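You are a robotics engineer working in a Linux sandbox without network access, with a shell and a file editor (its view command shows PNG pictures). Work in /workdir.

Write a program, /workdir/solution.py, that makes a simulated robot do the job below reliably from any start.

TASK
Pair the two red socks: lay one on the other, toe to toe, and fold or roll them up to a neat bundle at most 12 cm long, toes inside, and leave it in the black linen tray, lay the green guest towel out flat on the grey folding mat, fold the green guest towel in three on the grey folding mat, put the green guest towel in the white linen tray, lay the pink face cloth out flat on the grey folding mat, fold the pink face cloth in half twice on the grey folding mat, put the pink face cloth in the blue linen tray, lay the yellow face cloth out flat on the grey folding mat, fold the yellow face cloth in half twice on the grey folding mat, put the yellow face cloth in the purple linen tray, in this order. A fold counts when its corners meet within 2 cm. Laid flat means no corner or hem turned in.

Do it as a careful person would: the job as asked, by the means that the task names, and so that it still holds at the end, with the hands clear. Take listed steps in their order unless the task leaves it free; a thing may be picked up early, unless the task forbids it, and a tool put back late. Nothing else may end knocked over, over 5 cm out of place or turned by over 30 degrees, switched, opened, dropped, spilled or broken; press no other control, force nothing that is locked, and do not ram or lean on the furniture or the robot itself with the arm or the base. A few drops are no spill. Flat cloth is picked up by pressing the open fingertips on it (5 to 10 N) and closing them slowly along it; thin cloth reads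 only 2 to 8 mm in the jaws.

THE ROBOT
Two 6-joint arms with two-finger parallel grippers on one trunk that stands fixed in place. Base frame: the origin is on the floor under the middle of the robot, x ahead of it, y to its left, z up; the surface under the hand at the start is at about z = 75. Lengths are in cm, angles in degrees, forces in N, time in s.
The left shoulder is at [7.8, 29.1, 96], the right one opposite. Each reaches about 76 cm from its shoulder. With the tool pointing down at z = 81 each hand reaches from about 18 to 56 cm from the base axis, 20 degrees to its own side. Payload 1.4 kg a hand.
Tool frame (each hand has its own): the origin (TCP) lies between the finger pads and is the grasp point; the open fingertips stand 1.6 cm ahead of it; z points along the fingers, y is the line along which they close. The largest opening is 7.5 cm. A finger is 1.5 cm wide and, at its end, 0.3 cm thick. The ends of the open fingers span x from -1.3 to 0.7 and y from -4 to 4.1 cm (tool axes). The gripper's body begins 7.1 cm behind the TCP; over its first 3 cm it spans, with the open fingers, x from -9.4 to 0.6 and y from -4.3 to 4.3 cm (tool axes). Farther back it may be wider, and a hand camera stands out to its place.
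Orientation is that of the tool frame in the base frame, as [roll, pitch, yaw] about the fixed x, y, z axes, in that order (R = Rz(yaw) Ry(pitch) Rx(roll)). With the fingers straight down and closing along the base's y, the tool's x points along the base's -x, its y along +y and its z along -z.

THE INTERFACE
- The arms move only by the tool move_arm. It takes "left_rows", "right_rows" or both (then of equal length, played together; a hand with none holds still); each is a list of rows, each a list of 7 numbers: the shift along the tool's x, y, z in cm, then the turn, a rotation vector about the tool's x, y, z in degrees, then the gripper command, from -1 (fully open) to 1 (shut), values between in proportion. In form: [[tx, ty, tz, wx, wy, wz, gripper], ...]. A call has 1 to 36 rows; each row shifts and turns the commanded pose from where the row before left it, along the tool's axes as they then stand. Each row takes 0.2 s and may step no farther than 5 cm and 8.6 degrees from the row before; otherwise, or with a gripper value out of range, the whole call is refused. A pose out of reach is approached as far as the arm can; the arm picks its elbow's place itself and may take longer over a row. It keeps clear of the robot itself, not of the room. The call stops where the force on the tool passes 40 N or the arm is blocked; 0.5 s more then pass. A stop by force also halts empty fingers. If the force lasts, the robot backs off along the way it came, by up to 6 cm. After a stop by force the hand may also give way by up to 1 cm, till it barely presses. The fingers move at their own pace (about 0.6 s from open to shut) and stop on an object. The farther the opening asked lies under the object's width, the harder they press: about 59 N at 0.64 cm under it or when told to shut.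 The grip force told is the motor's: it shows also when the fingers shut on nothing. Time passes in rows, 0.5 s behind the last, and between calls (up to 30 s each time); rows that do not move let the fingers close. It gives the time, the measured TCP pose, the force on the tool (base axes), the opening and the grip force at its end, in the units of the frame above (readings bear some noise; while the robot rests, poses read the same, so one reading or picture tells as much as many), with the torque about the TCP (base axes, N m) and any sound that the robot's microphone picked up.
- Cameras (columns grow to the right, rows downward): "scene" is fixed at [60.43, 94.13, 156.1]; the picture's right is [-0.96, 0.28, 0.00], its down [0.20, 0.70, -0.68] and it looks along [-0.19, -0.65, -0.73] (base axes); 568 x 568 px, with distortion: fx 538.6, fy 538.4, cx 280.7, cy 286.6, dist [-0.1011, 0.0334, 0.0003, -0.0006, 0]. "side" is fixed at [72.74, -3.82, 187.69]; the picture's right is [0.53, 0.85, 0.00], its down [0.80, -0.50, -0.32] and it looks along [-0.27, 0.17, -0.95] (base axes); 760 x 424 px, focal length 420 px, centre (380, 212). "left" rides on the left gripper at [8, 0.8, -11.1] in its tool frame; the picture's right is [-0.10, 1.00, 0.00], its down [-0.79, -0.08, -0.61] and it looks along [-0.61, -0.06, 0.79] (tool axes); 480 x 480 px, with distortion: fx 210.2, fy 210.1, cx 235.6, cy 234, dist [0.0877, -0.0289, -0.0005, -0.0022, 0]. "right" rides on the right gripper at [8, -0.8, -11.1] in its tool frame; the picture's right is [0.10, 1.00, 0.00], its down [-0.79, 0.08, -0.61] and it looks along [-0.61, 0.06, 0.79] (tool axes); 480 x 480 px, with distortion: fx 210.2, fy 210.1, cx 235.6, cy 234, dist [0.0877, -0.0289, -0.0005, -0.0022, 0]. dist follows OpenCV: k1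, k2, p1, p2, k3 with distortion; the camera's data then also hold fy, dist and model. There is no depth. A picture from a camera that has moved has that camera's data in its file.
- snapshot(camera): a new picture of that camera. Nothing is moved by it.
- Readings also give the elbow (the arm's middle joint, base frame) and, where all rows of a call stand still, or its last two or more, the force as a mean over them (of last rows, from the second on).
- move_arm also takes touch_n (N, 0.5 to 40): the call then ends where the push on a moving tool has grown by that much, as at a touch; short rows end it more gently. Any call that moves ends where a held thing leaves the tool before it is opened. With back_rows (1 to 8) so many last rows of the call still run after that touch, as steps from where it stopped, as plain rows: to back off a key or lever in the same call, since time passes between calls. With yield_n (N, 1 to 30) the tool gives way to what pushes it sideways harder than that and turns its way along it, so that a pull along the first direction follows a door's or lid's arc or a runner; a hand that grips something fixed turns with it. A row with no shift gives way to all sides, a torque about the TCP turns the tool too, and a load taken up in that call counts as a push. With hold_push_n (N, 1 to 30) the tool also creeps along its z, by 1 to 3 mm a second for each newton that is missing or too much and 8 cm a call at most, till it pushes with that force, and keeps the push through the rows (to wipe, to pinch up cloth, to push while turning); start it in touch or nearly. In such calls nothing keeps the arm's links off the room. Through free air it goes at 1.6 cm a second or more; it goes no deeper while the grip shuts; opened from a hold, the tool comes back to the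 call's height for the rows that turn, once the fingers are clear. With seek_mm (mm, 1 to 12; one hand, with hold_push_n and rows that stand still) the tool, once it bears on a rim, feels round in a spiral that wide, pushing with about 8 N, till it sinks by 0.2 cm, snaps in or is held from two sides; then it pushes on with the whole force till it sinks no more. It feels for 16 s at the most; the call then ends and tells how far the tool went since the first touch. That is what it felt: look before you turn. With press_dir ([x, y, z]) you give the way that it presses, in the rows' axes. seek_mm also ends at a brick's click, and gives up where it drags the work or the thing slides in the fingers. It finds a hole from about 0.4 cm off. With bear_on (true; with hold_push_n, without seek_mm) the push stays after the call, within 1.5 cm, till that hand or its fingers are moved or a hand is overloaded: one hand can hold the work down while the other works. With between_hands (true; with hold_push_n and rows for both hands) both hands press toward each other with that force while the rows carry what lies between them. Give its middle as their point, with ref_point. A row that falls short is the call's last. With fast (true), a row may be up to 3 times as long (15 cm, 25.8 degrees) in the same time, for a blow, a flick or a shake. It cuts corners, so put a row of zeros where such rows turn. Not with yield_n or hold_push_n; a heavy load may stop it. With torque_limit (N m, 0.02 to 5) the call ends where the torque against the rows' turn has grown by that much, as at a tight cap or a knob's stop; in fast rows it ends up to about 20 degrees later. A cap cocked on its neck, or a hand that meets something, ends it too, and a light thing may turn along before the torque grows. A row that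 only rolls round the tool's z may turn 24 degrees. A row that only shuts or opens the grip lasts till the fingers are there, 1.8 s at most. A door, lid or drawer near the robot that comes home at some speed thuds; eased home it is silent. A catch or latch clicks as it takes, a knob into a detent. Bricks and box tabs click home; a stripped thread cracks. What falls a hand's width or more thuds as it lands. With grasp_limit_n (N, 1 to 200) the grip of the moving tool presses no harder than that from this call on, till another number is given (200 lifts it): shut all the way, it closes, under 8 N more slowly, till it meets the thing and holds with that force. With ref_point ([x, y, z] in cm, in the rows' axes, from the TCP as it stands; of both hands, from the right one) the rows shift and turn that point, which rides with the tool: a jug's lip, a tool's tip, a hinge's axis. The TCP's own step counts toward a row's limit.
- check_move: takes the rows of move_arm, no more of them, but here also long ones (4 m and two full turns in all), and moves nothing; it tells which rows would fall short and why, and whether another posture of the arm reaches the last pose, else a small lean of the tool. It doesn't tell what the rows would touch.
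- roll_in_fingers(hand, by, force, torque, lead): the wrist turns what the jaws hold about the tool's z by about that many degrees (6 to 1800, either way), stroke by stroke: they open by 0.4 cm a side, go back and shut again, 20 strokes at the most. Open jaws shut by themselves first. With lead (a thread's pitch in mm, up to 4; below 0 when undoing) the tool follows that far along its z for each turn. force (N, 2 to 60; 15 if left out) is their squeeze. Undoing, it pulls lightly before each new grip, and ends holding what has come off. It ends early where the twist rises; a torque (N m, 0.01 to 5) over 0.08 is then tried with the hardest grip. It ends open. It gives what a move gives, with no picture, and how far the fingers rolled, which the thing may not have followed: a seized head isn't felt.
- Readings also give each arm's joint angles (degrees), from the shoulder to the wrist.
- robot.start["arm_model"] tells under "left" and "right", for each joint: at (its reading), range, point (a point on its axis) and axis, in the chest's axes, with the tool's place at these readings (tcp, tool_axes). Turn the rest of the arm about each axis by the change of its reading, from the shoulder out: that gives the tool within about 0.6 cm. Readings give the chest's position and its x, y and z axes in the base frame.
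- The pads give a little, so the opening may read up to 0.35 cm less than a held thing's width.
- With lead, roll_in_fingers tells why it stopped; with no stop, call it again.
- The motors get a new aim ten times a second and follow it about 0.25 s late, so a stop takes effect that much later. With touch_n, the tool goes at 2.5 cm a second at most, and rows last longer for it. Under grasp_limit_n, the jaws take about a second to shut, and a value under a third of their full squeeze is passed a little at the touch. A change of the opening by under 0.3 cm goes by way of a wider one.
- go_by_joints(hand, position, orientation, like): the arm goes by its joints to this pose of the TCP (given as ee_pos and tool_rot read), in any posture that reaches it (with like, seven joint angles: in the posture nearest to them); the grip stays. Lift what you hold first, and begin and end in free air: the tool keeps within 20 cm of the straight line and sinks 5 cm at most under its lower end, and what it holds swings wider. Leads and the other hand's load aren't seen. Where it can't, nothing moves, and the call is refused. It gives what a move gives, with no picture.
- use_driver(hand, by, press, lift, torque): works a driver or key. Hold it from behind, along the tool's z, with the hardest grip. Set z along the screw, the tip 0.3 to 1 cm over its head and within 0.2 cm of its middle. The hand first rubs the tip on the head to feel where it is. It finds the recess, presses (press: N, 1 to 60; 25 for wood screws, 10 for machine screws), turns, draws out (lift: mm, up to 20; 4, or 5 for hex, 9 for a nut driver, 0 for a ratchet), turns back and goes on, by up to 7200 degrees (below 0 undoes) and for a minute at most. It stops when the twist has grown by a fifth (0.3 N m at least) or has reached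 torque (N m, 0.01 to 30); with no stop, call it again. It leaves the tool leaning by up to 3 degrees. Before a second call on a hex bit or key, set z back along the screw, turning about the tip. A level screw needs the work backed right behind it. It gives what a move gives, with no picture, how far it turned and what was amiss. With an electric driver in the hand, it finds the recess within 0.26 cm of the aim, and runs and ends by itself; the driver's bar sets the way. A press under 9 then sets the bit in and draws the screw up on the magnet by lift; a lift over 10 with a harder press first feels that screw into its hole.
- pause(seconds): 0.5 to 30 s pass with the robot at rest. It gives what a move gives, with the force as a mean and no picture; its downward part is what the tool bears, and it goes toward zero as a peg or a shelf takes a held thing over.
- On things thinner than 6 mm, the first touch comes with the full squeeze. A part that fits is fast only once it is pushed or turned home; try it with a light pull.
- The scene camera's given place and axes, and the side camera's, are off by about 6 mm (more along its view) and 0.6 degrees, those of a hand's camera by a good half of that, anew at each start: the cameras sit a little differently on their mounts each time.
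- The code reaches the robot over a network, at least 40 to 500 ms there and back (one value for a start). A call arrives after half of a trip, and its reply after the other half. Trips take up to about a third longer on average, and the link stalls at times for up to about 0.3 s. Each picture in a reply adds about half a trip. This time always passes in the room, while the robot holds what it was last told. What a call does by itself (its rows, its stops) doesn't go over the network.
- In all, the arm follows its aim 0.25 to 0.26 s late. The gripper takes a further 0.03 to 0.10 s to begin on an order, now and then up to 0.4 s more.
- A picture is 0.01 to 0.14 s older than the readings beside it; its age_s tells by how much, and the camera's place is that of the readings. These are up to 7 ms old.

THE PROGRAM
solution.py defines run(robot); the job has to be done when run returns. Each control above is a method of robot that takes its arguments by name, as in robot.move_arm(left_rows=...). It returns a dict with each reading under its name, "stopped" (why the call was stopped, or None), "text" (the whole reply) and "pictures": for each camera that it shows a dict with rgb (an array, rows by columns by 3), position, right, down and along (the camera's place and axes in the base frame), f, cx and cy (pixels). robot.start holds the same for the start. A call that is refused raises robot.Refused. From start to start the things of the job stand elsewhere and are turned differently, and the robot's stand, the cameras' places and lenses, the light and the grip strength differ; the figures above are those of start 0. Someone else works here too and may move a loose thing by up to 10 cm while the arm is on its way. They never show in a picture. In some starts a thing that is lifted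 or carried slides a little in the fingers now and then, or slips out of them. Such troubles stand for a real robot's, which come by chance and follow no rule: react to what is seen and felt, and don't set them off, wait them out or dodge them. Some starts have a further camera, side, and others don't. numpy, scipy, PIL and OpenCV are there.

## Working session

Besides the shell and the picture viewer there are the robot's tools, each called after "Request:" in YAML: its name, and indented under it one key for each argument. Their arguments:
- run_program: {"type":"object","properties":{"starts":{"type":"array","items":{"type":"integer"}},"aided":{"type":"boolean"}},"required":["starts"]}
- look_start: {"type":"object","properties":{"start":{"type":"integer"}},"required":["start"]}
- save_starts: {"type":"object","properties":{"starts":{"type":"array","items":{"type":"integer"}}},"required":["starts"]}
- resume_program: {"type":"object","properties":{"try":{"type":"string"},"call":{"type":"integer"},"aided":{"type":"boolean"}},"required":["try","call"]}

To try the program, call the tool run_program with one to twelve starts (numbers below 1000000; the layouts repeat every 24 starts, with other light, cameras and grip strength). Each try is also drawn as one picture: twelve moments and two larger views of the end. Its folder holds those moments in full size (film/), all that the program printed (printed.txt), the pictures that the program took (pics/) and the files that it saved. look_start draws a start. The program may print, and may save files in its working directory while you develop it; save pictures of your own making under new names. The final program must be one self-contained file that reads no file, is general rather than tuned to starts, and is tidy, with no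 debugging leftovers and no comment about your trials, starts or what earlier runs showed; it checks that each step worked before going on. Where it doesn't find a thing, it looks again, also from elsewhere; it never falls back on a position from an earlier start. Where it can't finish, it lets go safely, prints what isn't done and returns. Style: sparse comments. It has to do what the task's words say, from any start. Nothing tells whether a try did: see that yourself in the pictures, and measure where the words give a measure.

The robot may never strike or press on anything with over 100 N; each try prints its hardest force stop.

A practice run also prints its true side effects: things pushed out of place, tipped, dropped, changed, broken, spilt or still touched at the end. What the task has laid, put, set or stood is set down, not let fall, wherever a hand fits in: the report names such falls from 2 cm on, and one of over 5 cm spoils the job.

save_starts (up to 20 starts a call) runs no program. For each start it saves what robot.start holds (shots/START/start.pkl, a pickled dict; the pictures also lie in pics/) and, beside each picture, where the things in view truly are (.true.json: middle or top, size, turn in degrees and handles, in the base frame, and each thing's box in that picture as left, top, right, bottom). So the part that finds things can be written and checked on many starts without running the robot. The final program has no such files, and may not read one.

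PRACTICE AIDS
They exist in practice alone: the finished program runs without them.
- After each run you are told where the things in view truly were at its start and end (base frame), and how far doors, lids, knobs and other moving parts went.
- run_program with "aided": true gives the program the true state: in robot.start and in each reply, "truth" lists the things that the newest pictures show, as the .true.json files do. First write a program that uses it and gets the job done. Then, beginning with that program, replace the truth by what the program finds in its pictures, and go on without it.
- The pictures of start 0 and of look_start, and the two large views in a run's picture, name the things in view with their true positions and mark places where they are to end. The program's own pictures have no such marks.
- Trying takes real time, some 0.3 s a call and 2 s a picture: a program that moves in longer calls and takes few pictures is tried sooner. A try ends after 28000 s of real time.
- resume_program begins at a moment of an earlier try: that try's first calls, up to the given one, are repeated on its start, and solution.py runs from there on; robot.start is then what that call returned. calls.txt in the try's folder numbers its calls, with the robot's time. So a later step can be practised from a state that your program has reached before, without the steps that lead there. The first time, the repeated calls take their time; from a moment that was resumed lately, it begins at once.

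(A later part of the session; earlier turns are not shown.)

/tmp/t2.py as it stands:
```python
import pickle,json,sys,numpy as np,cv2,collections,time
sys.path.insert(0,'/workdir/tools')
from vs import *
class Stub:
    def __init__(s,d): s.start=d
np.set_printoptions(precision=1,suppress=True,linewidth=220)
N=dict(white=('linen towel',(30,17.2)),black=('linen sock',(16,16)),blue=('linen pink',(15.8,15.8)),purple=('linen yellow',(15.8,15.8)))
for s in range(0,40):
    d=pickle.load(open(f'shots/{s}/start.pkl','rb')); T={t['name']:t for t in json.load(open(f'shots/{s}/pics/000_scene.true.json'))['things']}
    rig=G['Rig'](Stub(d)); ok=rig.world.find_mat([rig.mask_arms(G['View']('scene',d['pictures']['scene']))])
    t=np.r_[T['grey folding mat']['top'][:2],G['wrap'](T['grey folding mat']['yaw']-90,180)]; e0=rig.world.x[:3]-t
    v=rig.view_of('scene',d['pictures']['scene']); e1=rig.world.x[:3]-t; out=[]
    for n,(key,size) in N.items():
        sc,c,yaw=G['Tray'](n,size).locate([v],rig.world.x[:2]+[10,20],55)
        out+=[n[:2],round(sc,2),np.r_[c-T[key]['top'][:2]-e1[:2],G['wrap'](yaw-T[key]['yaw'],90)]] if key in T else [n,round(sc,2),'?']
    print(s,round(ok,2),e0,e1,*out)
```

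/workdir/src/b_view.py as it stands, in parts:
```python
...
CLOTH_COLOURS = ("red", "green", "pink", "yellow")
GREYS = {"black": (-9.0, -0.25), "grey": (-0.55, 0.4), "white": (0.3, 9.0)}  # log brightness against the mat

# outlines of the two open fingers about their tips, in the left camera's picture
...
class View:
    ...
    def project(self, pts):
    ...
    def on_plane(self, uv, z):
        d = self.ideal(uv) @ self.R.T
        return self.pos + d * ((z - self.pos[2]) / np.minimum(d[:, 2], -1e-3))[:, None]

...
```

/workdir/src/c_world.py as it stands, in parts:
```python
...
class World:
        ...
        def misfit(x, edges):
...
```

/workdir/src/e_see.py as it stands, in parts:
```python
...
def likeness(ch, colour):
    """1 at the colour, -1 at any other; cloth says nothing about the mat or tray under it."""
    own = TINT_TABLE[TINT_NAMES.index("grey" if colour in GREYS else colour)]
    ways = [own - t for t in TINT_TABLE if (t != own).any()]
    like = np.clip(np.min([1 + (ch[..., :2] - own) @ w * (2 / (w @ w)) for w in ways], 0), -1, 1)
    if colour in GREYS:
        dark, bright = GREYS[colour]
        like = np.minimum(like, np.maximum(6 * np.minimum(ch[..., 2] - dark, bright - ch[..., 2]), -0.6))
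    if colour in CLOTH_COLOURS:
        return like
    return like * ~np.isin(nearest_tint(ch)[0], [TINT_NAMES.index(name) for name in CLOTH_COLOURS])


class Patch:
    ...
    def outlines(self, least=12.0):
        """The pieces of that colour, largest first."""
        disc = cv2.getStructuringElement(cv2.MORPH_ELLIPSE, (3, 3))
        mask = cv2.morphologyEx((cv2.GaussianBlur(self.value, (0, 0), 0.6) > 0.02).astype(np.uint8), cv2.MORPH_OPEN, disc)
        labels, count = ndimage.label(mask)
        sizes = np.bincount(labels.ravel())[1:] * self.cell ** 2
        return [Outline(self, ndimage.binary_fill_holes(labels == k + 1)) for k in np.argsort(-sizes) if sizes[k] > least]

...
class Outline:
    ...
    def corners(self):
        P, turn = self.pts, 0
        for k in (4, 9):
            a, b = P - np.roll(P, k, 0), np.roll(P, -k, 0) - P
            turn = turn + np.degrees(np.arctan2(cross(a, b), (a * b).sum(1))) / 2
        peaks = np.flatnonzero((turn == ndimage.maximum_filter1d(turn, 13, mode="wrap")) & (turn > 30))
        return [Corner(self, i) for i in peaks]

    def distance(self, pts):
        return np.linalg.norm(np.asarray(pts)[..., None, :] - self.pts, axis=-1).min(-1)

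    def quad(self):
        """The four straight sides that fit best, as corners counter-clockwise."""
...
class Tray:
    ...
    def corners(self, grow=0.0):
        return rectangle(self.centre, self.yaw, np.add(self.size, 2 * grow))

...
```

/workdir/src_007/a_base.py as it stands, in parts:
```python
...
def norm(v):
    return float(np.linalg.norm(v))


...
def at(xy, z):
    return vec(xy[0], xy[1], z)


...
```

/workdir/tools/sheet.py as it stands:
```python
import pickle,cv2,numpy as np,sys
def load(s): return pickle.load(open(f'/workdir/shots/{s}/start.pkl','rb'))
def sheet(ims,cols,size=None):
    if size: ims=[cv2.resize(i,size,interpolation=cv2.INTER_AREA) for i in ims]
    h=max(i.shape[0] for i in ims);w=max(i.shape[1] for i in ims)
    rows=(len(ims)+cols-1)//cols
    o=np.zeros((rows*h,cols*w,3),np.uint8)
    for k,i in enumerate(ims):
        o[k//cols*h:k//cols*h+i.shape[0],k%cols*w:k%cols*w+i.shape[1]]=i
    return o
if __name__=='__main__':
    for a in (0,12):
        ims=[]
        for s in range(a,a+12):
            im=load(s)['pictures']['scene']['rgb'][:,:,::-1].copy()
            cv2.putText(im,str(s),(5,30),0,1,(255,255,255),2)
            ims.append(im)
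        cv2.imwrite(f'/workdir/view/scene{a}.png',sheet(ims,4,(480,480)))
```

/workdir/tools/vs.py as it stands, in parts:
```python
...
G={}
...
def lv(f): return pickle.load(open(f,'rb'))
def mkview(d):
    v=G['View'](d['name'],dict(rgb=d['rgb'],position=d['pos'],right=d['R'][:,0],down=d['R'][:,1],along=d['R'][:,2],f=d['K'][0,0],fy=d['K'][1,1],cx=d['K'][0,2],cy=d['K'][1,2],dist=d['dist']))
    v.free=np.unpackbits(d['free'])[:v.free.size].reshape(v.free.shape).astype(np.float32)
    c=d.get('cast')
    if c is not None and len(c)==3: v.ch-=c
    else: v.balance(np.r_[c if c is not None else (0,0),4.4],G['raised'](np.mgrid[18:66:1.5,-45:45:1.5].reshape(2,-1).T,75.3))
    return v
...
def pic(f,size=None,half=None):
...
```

View /workdir/view/a.png

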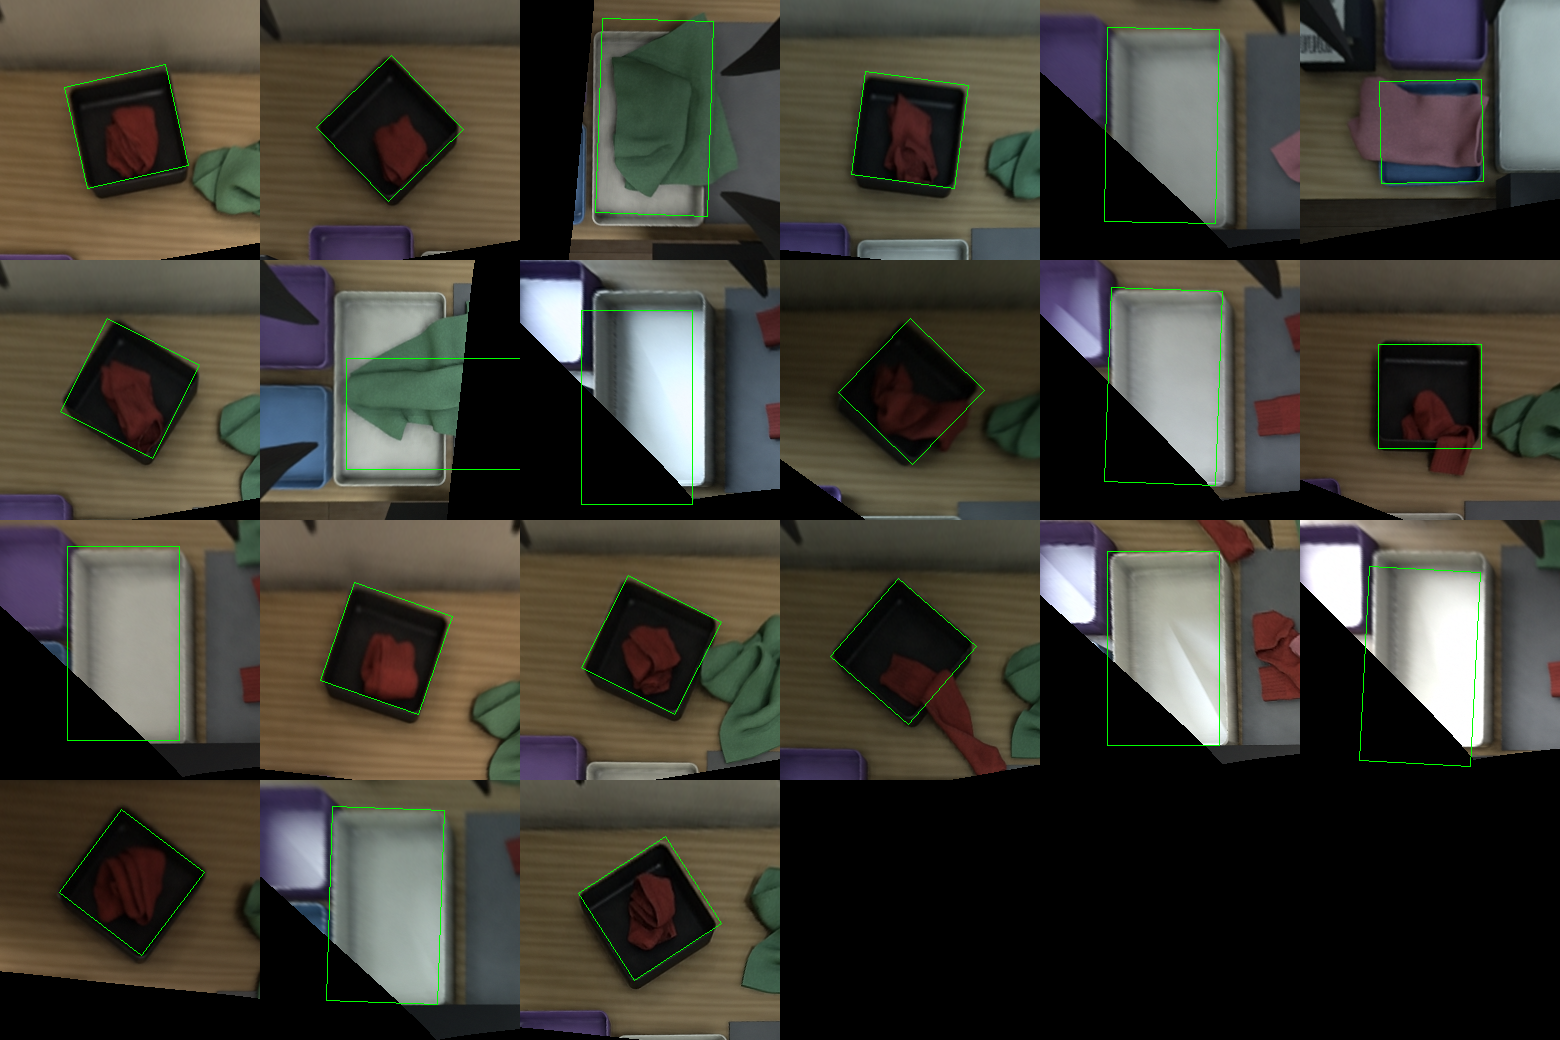

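```bash
cd /workdir; export OMP_NUM_THREADS=1 OPENBLAS_NUM_THREADS=1; python3 - <<'E'
def sub(f,a,b,n=1):
    s=open(f).read(); assert a in s,(f,a); open(f,'w').write(s.replace(a,b,n))
sub('src/b_view.py','''GREYS = {"black": (-9.0, -0.25), "grey": (-0.55, 0.4), "white": (0.3, 9.0)}  # log brightness against the mat
''','''# how well a log brightness, taken against the mat's, suits each kind of grey
GREYS = {"black": ((-0.45, -0.1), (1, -1)), "white": ((-1.0, -0.4, 0.0, 0.4), (-1, 0, 0.3, 1)),
         "grey": ((-0.7, -0.4, 0.25, 0.5), (-0.6, 1, 1, -0.6))}
''')
sub('src/e_see.py','''        dark, bright = GREYS[colour]
        like = np.minimum(like, np.maximum(6 * np.minimum(ch[..., 2] - dark, bright - ch[..., 2]), -0.6))
''','''        like = np.minimum(like, np.interp(ch[..., 2], *GREYS[colour]))
''')
E
python3 /tmp/t4.py | grep white; sed -i 's/rig.world.x\[:2\]+\[10,20\],55/np.array([68,rig.world.x[1]+25]),54/' /tmp/t2.py; python3 /tmp/t2.py | awk '{print}' | cut -c1-140 | sed 's/.*wh/wh/' | cut -c1-58 | paste - - 
```

```text
start12/v/034_green.pkl white [1.3 6.1] 0.35 [0.2 0.2] -1.0 rim 0.34 [0.2 0.2]
start13/v/020_pink.pkl white [-20.9 -32. ] 0.5 [0.5 0.8] 0.0 rim 0.42 [ 0.2 -0.5]
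start15/v/036_green.pkl white [-0.6 -6.5] 0.39 [0.2 0.2] -1.0 rim 0.41 [0.2 0.2]
start17/v/001_red.pkl white [-16.3 -32.1] 0.32 [0.5 0.7] -2.0 rim 0.37 [ 0.5 -0.3]
start2/v/001_red.pkl white [-15.9 -33. ] 0.47 [0.5 0.8] 0.0 rim 0.42 [ 0.5 -0.5]
start4/v/001_red.pkl white [-22.8 -32.7] 0.55 [1.  0.8] 0.0 rim 0.47 [ 0.5 -0.5]
start6/v/038_pink.pkl white [-20.3 -31.4] 0.45 [0.2 0.8] 0.0 rim 0.42 [ 0.2 -0.2]
start7/v/001_red.pkl white [-15.7 -32. ] 0.39 [0.5 0.8] 0.0 rim 0.42 [ 0.2 -0.2]
start8/v/001_red.pkl white [-23.1 -32.5] 0.48 [0.8 0.5] 0.0 rim 0.43 [ 0.2 -0.8]
wh 0.53 [-0.3 -0.   0. ] bl 0.54 [ 0.5 -0.4 -1. ] bl 0.82 	wh 0.48 [-0.1 -0.8 -2. ] bl 0.5 [ 0.4 -1.8 -1. ] bl 0.83 [
wh 0.42 [-0.6  1.   0. ] bl 0.47 [ 0.3 -0.6  2. ] bl 0.4 [	wh 0.38 [-0.4  1.  -1. ] bl 0.38 [-0.8  0.5 -1. ] bl 0.31 
wh 0.45 [-0.4 -1.   0. ] bl 0.65 [-0.2 -0.1 -1. ] bl 0.81 	wh 0.49 [-0.3  0.5  0. ] bl 0.44 [-1.   0.1  0. ] bl 0.36 
wh 0.39 [-0.3  1.3 -1. ] bl 0.32 [ 0.9 -1.6  1. ] bl 0.45 	wh 0.67 [-0.1  0.   1. ] bl 0.68 [-0.2  0.1  1. ] bl 0.9 [
wh 0.49 [ 0.  -0.5  0. ] bl 0.41 [ 0.6 -1.5 -1. ] bl 0.82 	wh 0.52 [-0.1 -1.   0. ] bl 0.57 [-0.3 -0.9  1. ] bl 0.8 [
wh 0.64 [ 0.2 -0.   0. ] bl 0.65 [ 0.4  0.1 -1. ] bl 0.87 	wh 0.44 [-0.1  1.   0. ] bl 0.32 [-0.5 -0.6  3. ] bl 0.29 
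wh 0.49 [-0.2 -1.   0. ] bl 0.52 [-0.2 -0.4  2. ] bl 0.82 	wh 0.51 [-0.5  0.5  0. ] bl 0.53 [-0.2 -0.   0. ] bl 0.56 
wh 0.56 [-0.4 -0.   0. ] bl 0.6 [0.2 0.3 1. ] bl 0.73 [-0.	wh 0.41 [ 0.  -0.5  0. ] bl 0.47 [ 0.2 -1.3 -1. ] bl 0.7 [
wh 0.46 [-0.4 -1.   0. ] bl 0.48 [ 0.3 -0.9  0. ] bl 0.84 	wh 0.31 [ 0.5  1.  -1. ] bl 0.23 [ 1.  -1.1 -6. ] bl 0.36 
wh 0.38 [-0.5 -1.  -3. ] bl 0.54 [ 0.2 -2.3  4. ] bl 0.67 	wh 0.37 [-0.3 -0.8 -2. ] bl 0.58 [ 0.1 -1.6 -2. ] bl 0.76 
wh 0.44 [-0.2 -0.5 -2. ] bl 0.61 [ 0.2 -0.3  0. ] bl 0.66 	wh 0.57 [-0.1 -0.4  0. ] bl 0.57 [ 0.4 -2.  -2. ] bl 0.77 
wh 0.53 [ 0.1 -0.   0. ] bl 0.49 [-0.3  0.8  0. ] bl 0.85 	wh 0.34 [-0.2 -2.5  0. ] bl 0.42 [-0.1 -2.   2. ] bl 0.72 
wh 0.43 [-0.4  0.5  0. ] bl 0.53 [ 0.4 -0.4 -1. ] bl 0.42 	wh 0.57 [-0.3 -0.3 -1. ] bl 0.61 [ 0.2 -0.3  2. ] bl 0.72 
wh 0.55 [ 0.1 -0.5  0. ] bl 0.51 [0.5 0.4 2. ] bl 0.88 [0.	wh 0.65 [-0.1  0.   0. ] bl 0.68 [0. 0. 0.] bl 0.89 [-0.1 
wh 0.56 [-0.1 -1.   0. ] bl 0.57 [ 0.1 -0.6 -1. ] bl 0.86 	wh 0.44 [ 0.1 -1.5  0. ] bl 0.61 [-0.1 -0.9 -2. ] bl 0.71 
wh 0.5 [-0.2 -0.2 -1. ] bl 0.62 [ 0.  -0.7 -1. ] bl 0.87 [	wh 0.49 [-0.4 -0.5 -2. ] bl 0.51 [ 0.1 -0.9  1. ] bl 0.8 [
wh 0.51 [-0.5  0.   0. ] bl 0.7 [0.1 0.  0. ] bl 0.81 [-0.	wh 0.48 [-0.8 -1.   0. ] bl 0.47 [-0.  -0.4 -2. ] bl 0.82 
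wh 0.54 [-0.2 -0.   0. ] bl 0.62 [0.  0.1 1. ] bl 0.82 [-0	wh 0.5 [ 0.2 -0.   0. ] bl 0.4 [-0.7  0.4  0. ] bl 0.79 [ 
wh 0.68 [-0.2 -0.   0. ] bl 0.71 [-0.2  0.1 -2. ] bl 0.84 	wh 0.36 [-0.3 -0.   0. ] bl 0.39 [-0.5 -1.   0. ] bl 0.85 
wh 0.44 [ 0.1 -0.   0. ] bl 0.57 [ 0.2 -0.1  1. ] bl 0.7 [	wh 0.5 [-0.3 -1.5  0. ] bl 0.52 [-0.1 -0.3 -1. ] bl 0.83 [
```

```bash
cd /workdir; export OMP_NUM_THREADS=1 OPENBLAS_NUM_THREADS=1; cat > tools/corners.py <<'E'
"""corners.py PREFIX...: collects corner candidates of linen surveys with labels -> /tmp/corners.pkl"""
import pickle,json,sys,numpy as np,cv2,collections,glob,os
sys.path.insert(0,'/workdir/tools')
from vs import *
out=[]
for run in [r for p in sys.argv[1:] for r in sorted(glob.glob(f'/workdir/runs/{p}_start*'))]:
    K={}
    if os.path.exists(run+'/known.pkl'):
        f=open(run+'/known.pkl','rb')
        try:
            while 1: k,c,kn=pickle.load(f); K[k]=kn
        except EOFError: pass
    for f in sorted(glob.glob(run+'/v/*.pkl')):
        k,col=os.path.basename(f)[:-4].split('_')
        if int(k) not in K or col not in('green','pink','yellow'): continue
        d=lv(f); name=[n for n in d['T'] if n.startswith(col)][0]; t=d['T'][name]
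        vs=[mkview(v) for v in d['views']]; P=d['pts'][0]; c=(P.max(0)+P.min(0))/2
        o=G['Patch'](vs,col,c,30).outlines()[0]
        C=np.array(t['own_corners'])+np.r_[d['mat'][:2]-d['T']['grey folding mat']['top'][:2],0]
        Cp=vs[0].on_plane(vs[0].project(C),75.7)[:,:2]
        for cn in o.corners():
            dist=np.linalg.norm(Cp-cn.point,axis=1); j=dist.argmin()
            # shading across the corner, seen from above
            g=np.mgrid[-4:4.01:0.15,-4:4.01:0.15].transpose(1,2,0)@G['rot']([0,0,cn.out])[:2,:2].T+cn.point
            v=max(vs,key=lambda v:(G['sample'](v.free,v.project(G['raised'](g,75.7)))>0.99).mean()); uv=v.project(G['raised'](g,75.7))
            out.append(dict(f=f,col=col,d=dist[j],z=C[j,2],n2=np.sort(dist)[1],angle=cn.angle,blunt=cn.blunt,angles=cn.angles,runs=cn.runs,point=cn.point,
                 rel=G['norm'](cn.point-o.centre)/np.linalg.norm(o.pts-o.centre,axis=1).max(),known=min([G['norm'](cn.point-q) for q in K[int(k)]],default=99),
                 L=G['sample'](v.ch,uv)[...,2],M=o.patch.at(g),rgb=cv2.remap(v.rgb,uv.astype(np.float32),None,cv2.INTER_CUBIC),area=o.area,edge=o.distance(Cp)))
pickle.dump(out,open('/tmp/corners.pkl','wb')); d=np.array([o['d'] for o in out]); print(len(out),len({o['f'] for o in out}),np.histogram(d,[0,.5,1,1.5,2,2.5,3,5,50])[0])
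E
time python3 tools/corners.py 007
cat > /tmp/c2.py <<'E'
import pickle,sys,numpy as np,cv2
sys.path.insert(0,'/workdir/tools')
from sheet import sheet
D=pickle.load(open('/tmp/corners.pkl','rb')); rng=np.random.default_rng(0)
def show(sel,n):
    sel=[o for o in D if sel(o)]; print(len(sel)); ims=[]
    for i in rng.permutation(len(sel))[:n]:
        im=cv2.resize(sel[i]['rgb'][::-1,::-1,::-1],(100,100)); im=(255*(im/255.)**0.7).astype(np.uint8); cv2.putText(im,'%.1f %d'%(sel[i]['d'],sel[i]['angle']),(2,10),0,.35,(0,255,255)); ims.append(im)
    return ims
a=show(lambda o:o['d']<1.3,64); b=show(lambda o:o['d']>2.5 and o['angle']<110,64)
cv2.imwrite('view/a.png',sheet(a+[np.zeros((100,100,3),np.uint8)]*16+b,16))
E
python3 /tmp/c2.py
```

```text
649 122 [246  86  18  13  21  22  76 167]
345
98
real	0m4.724s
user	0m4.193s
sys	0m0.462s
```

View /workdir/view/a.png

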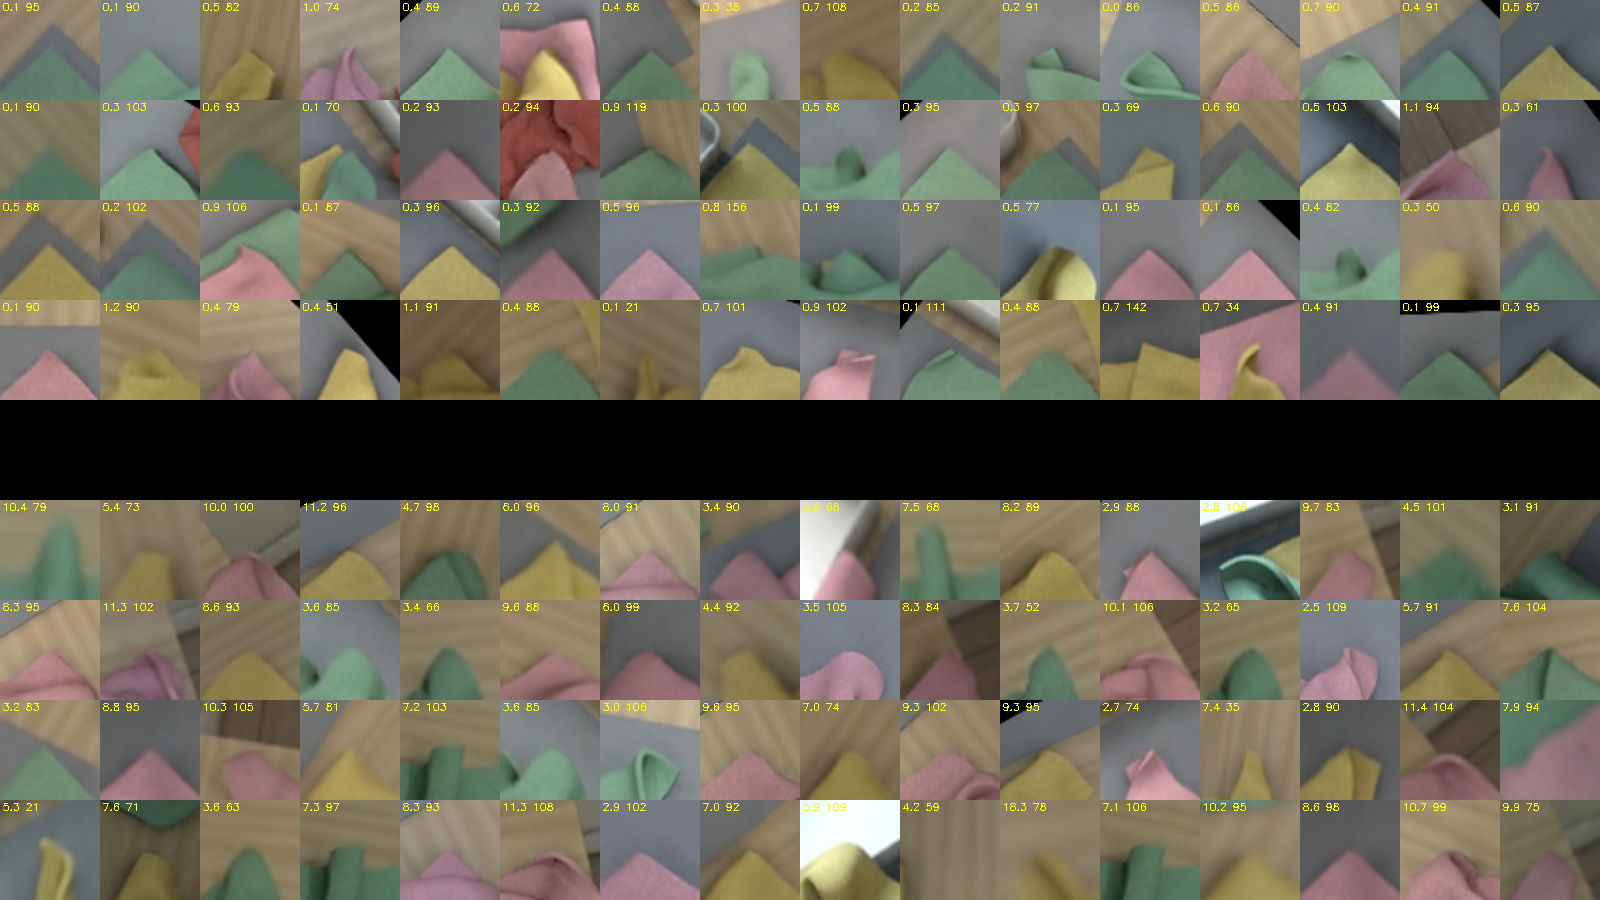

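```bash
cd /workdir; export OMP_NUM_THREADS=1 OPENBLAS_NUM_THREADS=1; cat > tools/fitc.py <<'E'
import pickle,numpy as np
from scipy import optimize,ndimage
D=[o for o in pickle.load(open('/tmp/corners.pkl','rb')) if not 1.5<o['d']<2.5]
y=np.array([o['d']<1.5 for o in D],float); run=np.array([hash(o['f'].split('/')[-3])%97 for o in D])
g=np.mgrid[-4:4.01:0.15,-4:4.01:0.15].transpose(1,2,0); r=np.linalg.norm(g,axis=-1)
def shade(o):
    m=ndimage.binary_erosion(o['M']>0.2,iterations=2)&(r<3.5)
    return o['L'][m].std() if m.sum()>10 else 0.3
F=dict(
 over=lambda o:np.clip(o['angle']-92,0,70)/20, under=lambda o:np.clip(85-o['angle'],0,60)/20, blunt=lambda o:min(o['blunt'],1.5),
 a3=lambda o:np.clip(o['angles'][0]-95,0,70)/20, a6=lambda o:np.clip(o['angles'][1]-92,0,70)/20, a12=lambda o:min(abs(o['angles'][2]-90),60)/20,a22=lambda o:min(abs(o['angles'][3]-90),60)/20,
 run0=lambda o:np.log(o['runs'][0]+1), run1=lambda o:np.log(o['runs'][1]+1), rel=lambda o:o['rel'], known=lambda o:np.exp(-(o['known']/3)**2),
 shade=lambda o:np.log(shade(o)+0.02), far=lambda o:float(o['known']==99))
X={k:np.array([f(o) for o in D]) for k,f in F.items()}
def fit(A,y):
    def loss(w):
        z=A@w; return np.logaddexp(0,-z*(2*y-1)).sum()+0.1*(w[:-1]**2).sum(),A.T@(1/(1+np.exp(-z))-y)+0.2*np.r_[w[:-1],0]
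    return optimize.minimize(loss,np.zeros(A.shape[1]),jac=True).x
def cv(keys):
    A=np.c_[np.array([X[k] for k in keys]).T,np.ones(len(y))]; z=np.zeros(len(y))
    for k in set(run): z[run==k]=A[run==k]@fit(A[run!=k],y[run!=k])
    return np.logaddexp(0,-z*(2*y-1)).mean(),((z>0)==y).mean(),fit(A,y),z
keys=[]
for _ in range(8):
    k=min((k for k in F if k not in keys),key=lambda k:cv(keys+[k])[0]); keys.append(k); l,a,w,z=cv(keys); print(keys,round(l,3),round(a,3),w.round(2))
p=1/(1+np.exp(-z))
for a,b in((0,.1),(.1,.3),(.3,.5),(.5,.7),(.7,.9),(.9,1)): m=(p>=a)&(p<b); print(a,b,m.sum(),y[m].mean().round(2))
E
python3 tools/fitc.py
```

```text
['a6'] 0.496 0.795 [-1.91  2.79]
['a6', 'known'] 0.455 0.808 [-1.84  2.62  2.33]
['a6', 'known', 'shade'] 0.425 0.821 [-1.77  2.92 -1.2  -0.69]
['a6', 'known', 'shade', 'run0'] 0.418 0.808 [-1.75  3.06 -0.87  1.06 -1.7 ]
['a6', 'known', 'shade', 'run0', 'a22'] 0.418 0.813 [-1.63  2.92 -0.78  0.84 -0.27 -0.93]
['a6', 'known', 'shade', 'run0', 'a22', 'under'] 0.418 0.811 [-1.64  2.93 -0.78  0.83 -0.27 -0.03 -0.91]
['a6', 'known', 'shade', 'run0', 'a22', 'under', 'a3'] 0.419 0.815 [-1.05  2.96 -0.75  0.86 -0.32  0.   -0.64 -0.41]
['a6', 'known', 'shade', 'run0', 'a22', 'under', 'a3', 'over'] 0.419 0.82 [-0.56  2.89 -0.78  0.88 -0.09 -0.07 -0.99 -0.41 -0.47]
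0 0.1 94 0.05
0.1 0.3 96 0.21
0.3 0.5 62 0.39
0.5 0.7 70 0.6
0.7 0.9 134 0.84
0.9 1 159 0.92
```

```bash
cd /workdir; export OMP_NUM_THREADS=1 OPENBLAS_NUM_THREADS=1; cat > /tmp/s1.py <<'E'
import json,glob,sys,numpy as np
sys.path.insert(0,'/workdir/tools')
from vs import *
ims=[]
for run in sorted(glob.glob('/workdir/runs/007_*')):
    R=[json.loads(l) for l in open(run+'/res.jsonl')]; R=[r for r in R if r['what'] in('pair','sockfold','sockstow')]
    if R[0]['folds']!=2: continue
    print(run[-8:],{k:R[0][k] for k in('bite','opening','arc','lift','swap')},[np.round(G['sides'](np.array(r['quad']))[:2],1).tolist() for r in R[1:]])
    row=[pic(glob.glob(run+'/v/%03d_*'%r['k'])[0],260,h) for r,h in zip(R,(16,12,10,10))]
    ex=glob.glob(run+'/v/%03d_extra*'%(R[-1]['k']-1)); cl=glob.glob(run+'/v/%03d_close*'%(R[2]['k']+1))
    row+=[pic(f,260) for f in cl+ex]
    ims+=row+[np.zeros((260,260,3),np.uint8)]*(6-len(row))
cv2.imwrite('view/a.png',sheet(ims,6))
E
GAM=1 python3 /tmp/s1.py
```

```text
7_start0 {'bite': 2.6, 'opening': 4.2, 'arc': 0.9, 'lift': 'soft', 'swap': 1} [[7.3, 14.1], [6.5, 9.1], [10.0, 7.7]]
7_start1 {'bite': 2.6, 'opening': 4.2, 'arc': 0.6, 'lift': 'soft', 'swap': 1} [[8.7, 14.5], [8.2, 9.2], [6.9, 9.3]]
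_start12 {'bite': 2.0, 'opening': 3.4, 'arc': 0.9, 'lift': 'across', 'swap': 0} [[6.8, 13.6], [6.7, 8.5], [9.6, 8.6]]
_start17 {'bite': 2.6, 'opening': 3.4, 'arc': 0.9, 'lift': 'edge', 'swap': 0} [[7.5, 13.1], [7.2, 7.4], [13.9, 8.0]]
7_start2 {'bite': 2.6, 'opening': 4.2, 'arc': 0.6, 'lift': 'edge', 'swap': 0} [[13.2, 8.2], [7.8, 8.6], [12.2, 7.9]]
7_start5 {'bite': 2.6, 'opening': 4.2, 'arc': 0.6, 'lift': 'soft', 'swap': 1} [[7.5, 14.5], [9.3, 9.7], [10.1, 7.9]]
7_start6 {'bite': 2.6, 'opening': 4.2, 'arc': 0.6, 'lift': 'edge', 'swap': 0} [[7.5, 13.6], [6.5, 9.0], [25.6, 8.5]]
7_start7 {'bite': 2.0, 'opening': 3.4, 'arc': 0.9, 'lift': 'soft', 'swap': 0} [[9.1, 11.9], [8.6, 7.6], [9.3, 12.8]]
7_start8 {'bite': 2.6, 'opening': 3.4, 'arc': 0.9, 'lift': 'across', 'swap': 0} [[7.1, 13.3], [6.8, 8.9], [7.6, 9.7]]
```

View /workdir/view/a.png

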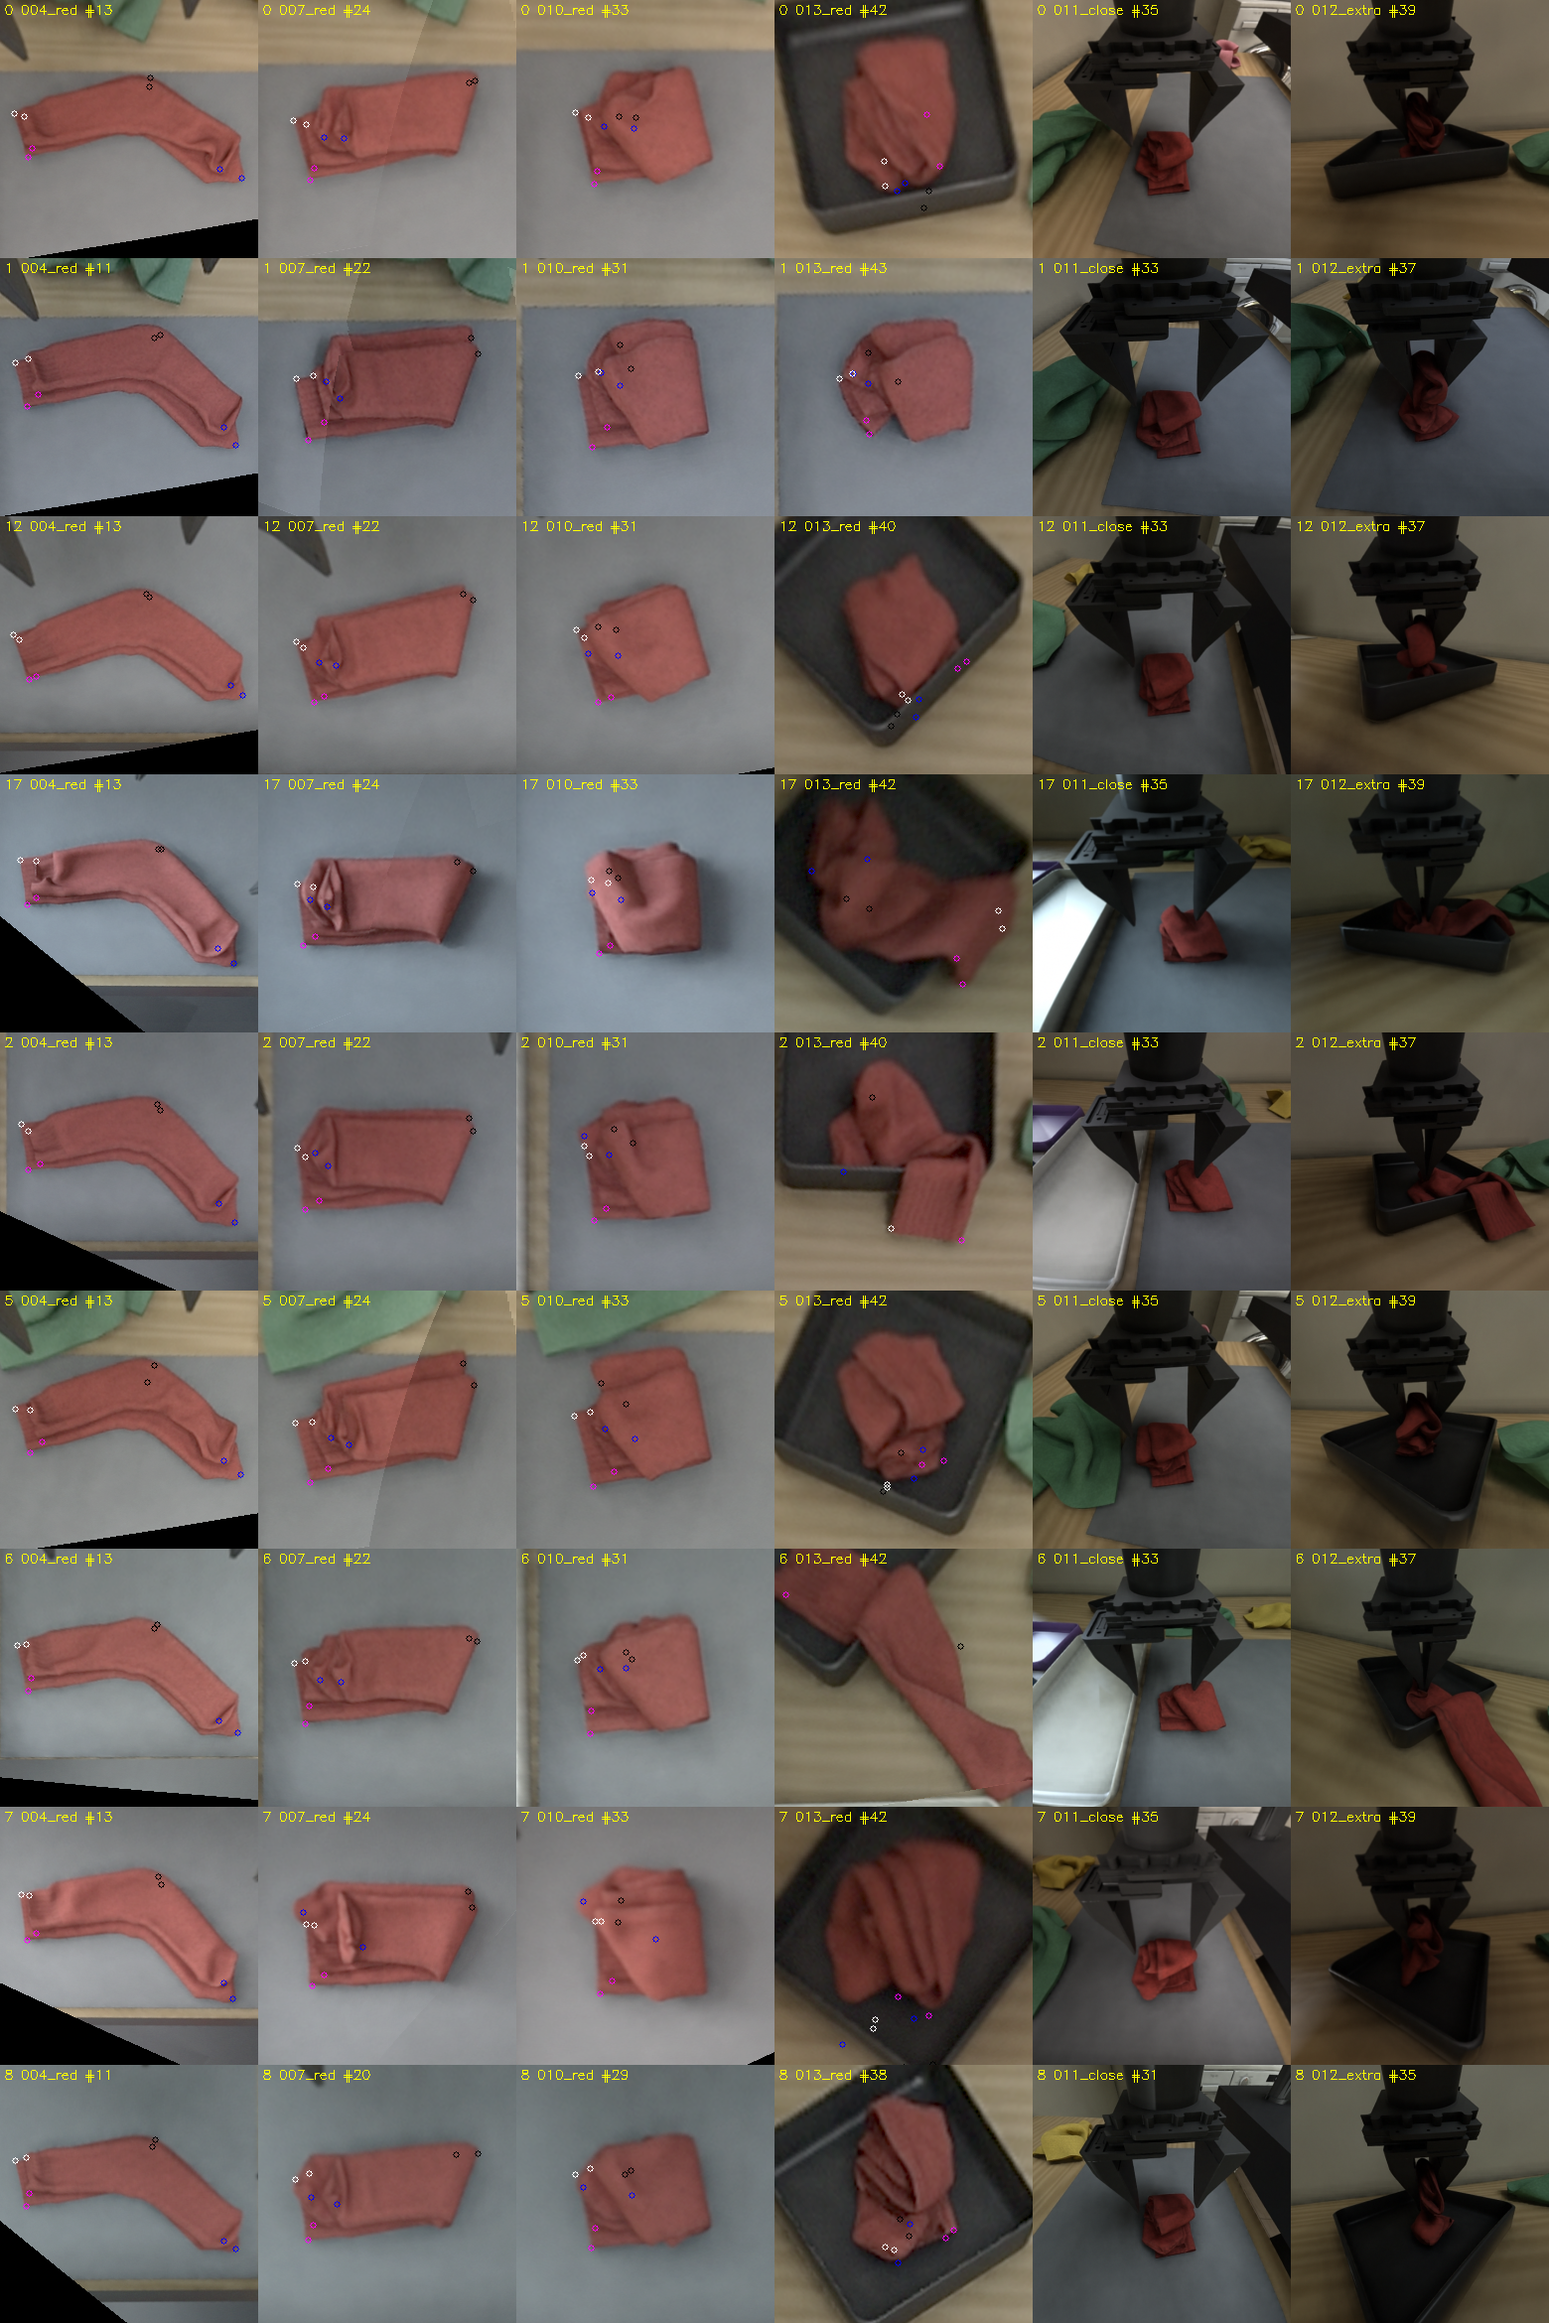

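```bash
cd /workdir; export OMP_NUM_THREADS=1 OPENBLAS_NUM_THREADS=1; cat > tools/flat.py <<'E'
"""flat.py PREFIX: nearly flat surveys: silhouette measures against truth"""
import pickle,json,sys,numpy as np,cv2,collections,glob,os
sys.path.insert(0,'/workdir/tools')
from vs import *
from scipy import ndimage
np.set_printoptions(precision=1,suppress=True,linewidth=220)
rows=[]
for f in [r for p in sys.argv[1:] for r in sorted(glob.glob(f'/workdir/runs/{p}_start*/v/*.pkl'))]:
    k,col=os.path.basename(f)[:-4].split('_')
    if col not in('green','pink','yellow'): continue
    d=lv(f); name=[n for n in d['T'] if n.startswith(col)][0]; t=d['T'][name]
    if t['lies_open']<0.9: continue
    vs=[mkview(v) for v in d['views']]; P=d['pts'][0]; c=(P.max(0)+P.min(0))/2
    o=G['Patch'](vs,col,c,30).outlines()[0]; q=o.quad(); C=np.array(t['own_corners'])
    C[:,:2]+=d['mat'][:2]-d['T']['grey folding mat']['top'][:2]
    e=np.linalg.norm(q[:,None]-C[:,:2],axis=-1).min(1)
    rows.append((o.misfit(q),f,G['sides'](q),G['sides'](C[:,:2]),e,t['lies_open'],t['top_z'],o.area))
rows.sort(key=lambda r:r[0]); ims=[]
for r in rows:
    if r[0]<2.2: print('%.2f'%r[0],r[1][18:-4],*r[2:-1],round(r[-1])); ims.append(pic(r[1],300,22))
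cv2.imwrite('/workdir/view/a.png',sheet(ims[:30],6))
E
GAM=1 python3 tools/flat.py 007; python3 - <<'E'
import pickle
f=open('/workdir/runs/007_start1/log.pkl','rb')
while 1:
    n,kw,r,t=pickle.load(f)
    if n=='snapshot': print(r.keys()); print(r['text'][:300]); break
E
```

```text
0.59 start5/v/025_yellow [23.8 24.3 24.1 24.6] [24.2 23.9 24.4 24.4] [0.1 1.  0.4 0.3] 1.0 76.2 593
0.63 start5/v/022_yellow [23.5 24.2 24.3 24.3] [24.5 23.5 24.1 24.9] [0.5 1.3 0.3 0.2] 0.99 76.3 588
0.65 start15/v/049_pink [24.6 24.5 25.  24.4] [23.2 24.1 24.2 24.2] [0.8 0.6 0.4 0.8] 1.0 77.1 615
0.66 start12/v/025_green [25.6 39.3 25.1 39.5] [25.1 38.5 25.4 39.7] [0.8 0.5 0.8 0.4] 0.99 76.9 1008
0.66 start15/v/028_green [38.8 25.3 39.8 25.2] [24.3 39.7 25.1 39.1] [0.3 0.3 0.4 0.7] 1.0 76.7 1004
0.74 start13/v/026_pink [24.2 24.4 24.8 24.9] [24.7 23.5 23.8 24.2] [0.3 0.3 0.8 0.8] 1.0 76.5 612
0.81 start15/v/030_green [38.8 25.6 39.6 25.2] [24.1 39.7 25.1 39.1] [0.3 0.2 0.6 0.9] 1.0 76.6 1006
0.89 start5/v/043_green [38.5 24.8 39.5 25.1] [25.  39.8 24.9 38.1] [1.3 0.3 0.2 1.4] 0.98 77.9 986
0.91 start5/v/037_green [38.5 24.8 39.3 25.3] [25.  39.3 25.3 37.6] [1.2 0.4 0.5 1.4] 0.98 77.6 981
0.93 start5/v/040_green [38.5 24.7 39.5 25.2] [25.  39.8 24.9 38.1] [1.3 0.5 0.2 1.4] 0.98 77.9 985
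0.96 start1/v/025_pink [24.9 24.9 24.1 23.8] [23.9 22.7 23.6 23.8] [1.7 0.8 0.4 0.4] 0.98 80.2 603
0.98 start17/v/041_green [39.  25.2 40.1 25.3] [24.1 39.4 25.1 37.9] [1.6 0.5 0.8 0.9] 0.99 77.5 1008
1.02 start12/v/022_green [25.6 39.1 25.4 39.6] [24.1 38.5 25.3 39.7] [0.8 1.  0.4 0.4] 1.0 77.3 1014
1.02 start2/v/029_yellow [23.8 23.4 24.3 24.3] [24.7 23.8 23.1 24.1] [0.4 1.1 0.2 0.3] 0.97 76.6 580
1.03 start17/v/027_yellow [22.2 22.8 24.7 23.7] [20.8 24.1 23.9 23.6] [1.1 1.5 0.6 0.7] 0.91 78.0 550
1.10 start2/v/040_green [24.4 37.9 24.7 38.8] [25.2 35.  24.9 38. ] [0.9 1.7 1.8 0.9] 0.95 78.3 952
1.11 start7/v/031_pink [20.2 23.6 25.5 25.7] [19.6 24.1 24.5 24.6] [0.5 1.4 1.  1.3] 0.92 78.8 564
1.13 start17/v/024_yellow [22.2 21.9 25.  23.6] [20.  24.5 24.6 24.1] [1.7 2.6 0.3 0.5] 0.94 78.1 541
1.29 start4/v/027_pink [25.6 20.5 22.8 25.1] [22.6 21.3 24.5 24.5] [1.4 0.6 2.7 1. ] 0.9 78.1 557
1.31 start0/v/044_pink [24.7 23.  24.9 21.9] [24.4 24.  22.8 22.9] [1.4 2.1 0.4 0.6] 0.95 78.7 560
1.50 start0/v/041_pink [23.  24.2 22.4 25.3] [22.3 24.  24.4 23.8] [0.9 2.2 2.  0.5] 0.95 79.0 576
1.51 start17/v/030_yellow [23.2 23.7 24.3 24.2] [22.  24.4 24.2 23.6] [0.2 1.2 0.5 0.3] 0.99 77.1 572
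1.54 start0/v/038_pink [24.4 22.3 25.1 22.5] [24.6 23.6 22.5 22.3] [1.2 2.2 0.7 0.3] 0.95 79.2 566
1.74 start8/v/051_green [38.8 24.5 39.1 24.4] [24.9 38.1 24.4 39.4] [1.1 1.2 1.3 0.5] 0.98 78.4 952
1.75 start8/v/048_green [39.1 24.9 39.3 24.3] [25.  39.7 25.4 38. ] [1.2 1.1 0.6 0.5] 0.98 78.3 957
1.82 start8/v/045_green [23.6 38.7 24.6 39.6] [23.3 39.8 24.9 38.1] [0.6 0.2 1.2 0.8] 0.95 78.4 938
2.13 start15/v/046_pink [24.1 24.6 24.9 23.6] [23.7 23.6 19.7 22.1] [4.5 0.5 1.  0.9] 0.96 77.5 589
dict_keys(['stopped', 'text', 'taken', 'truth'])
taken
```

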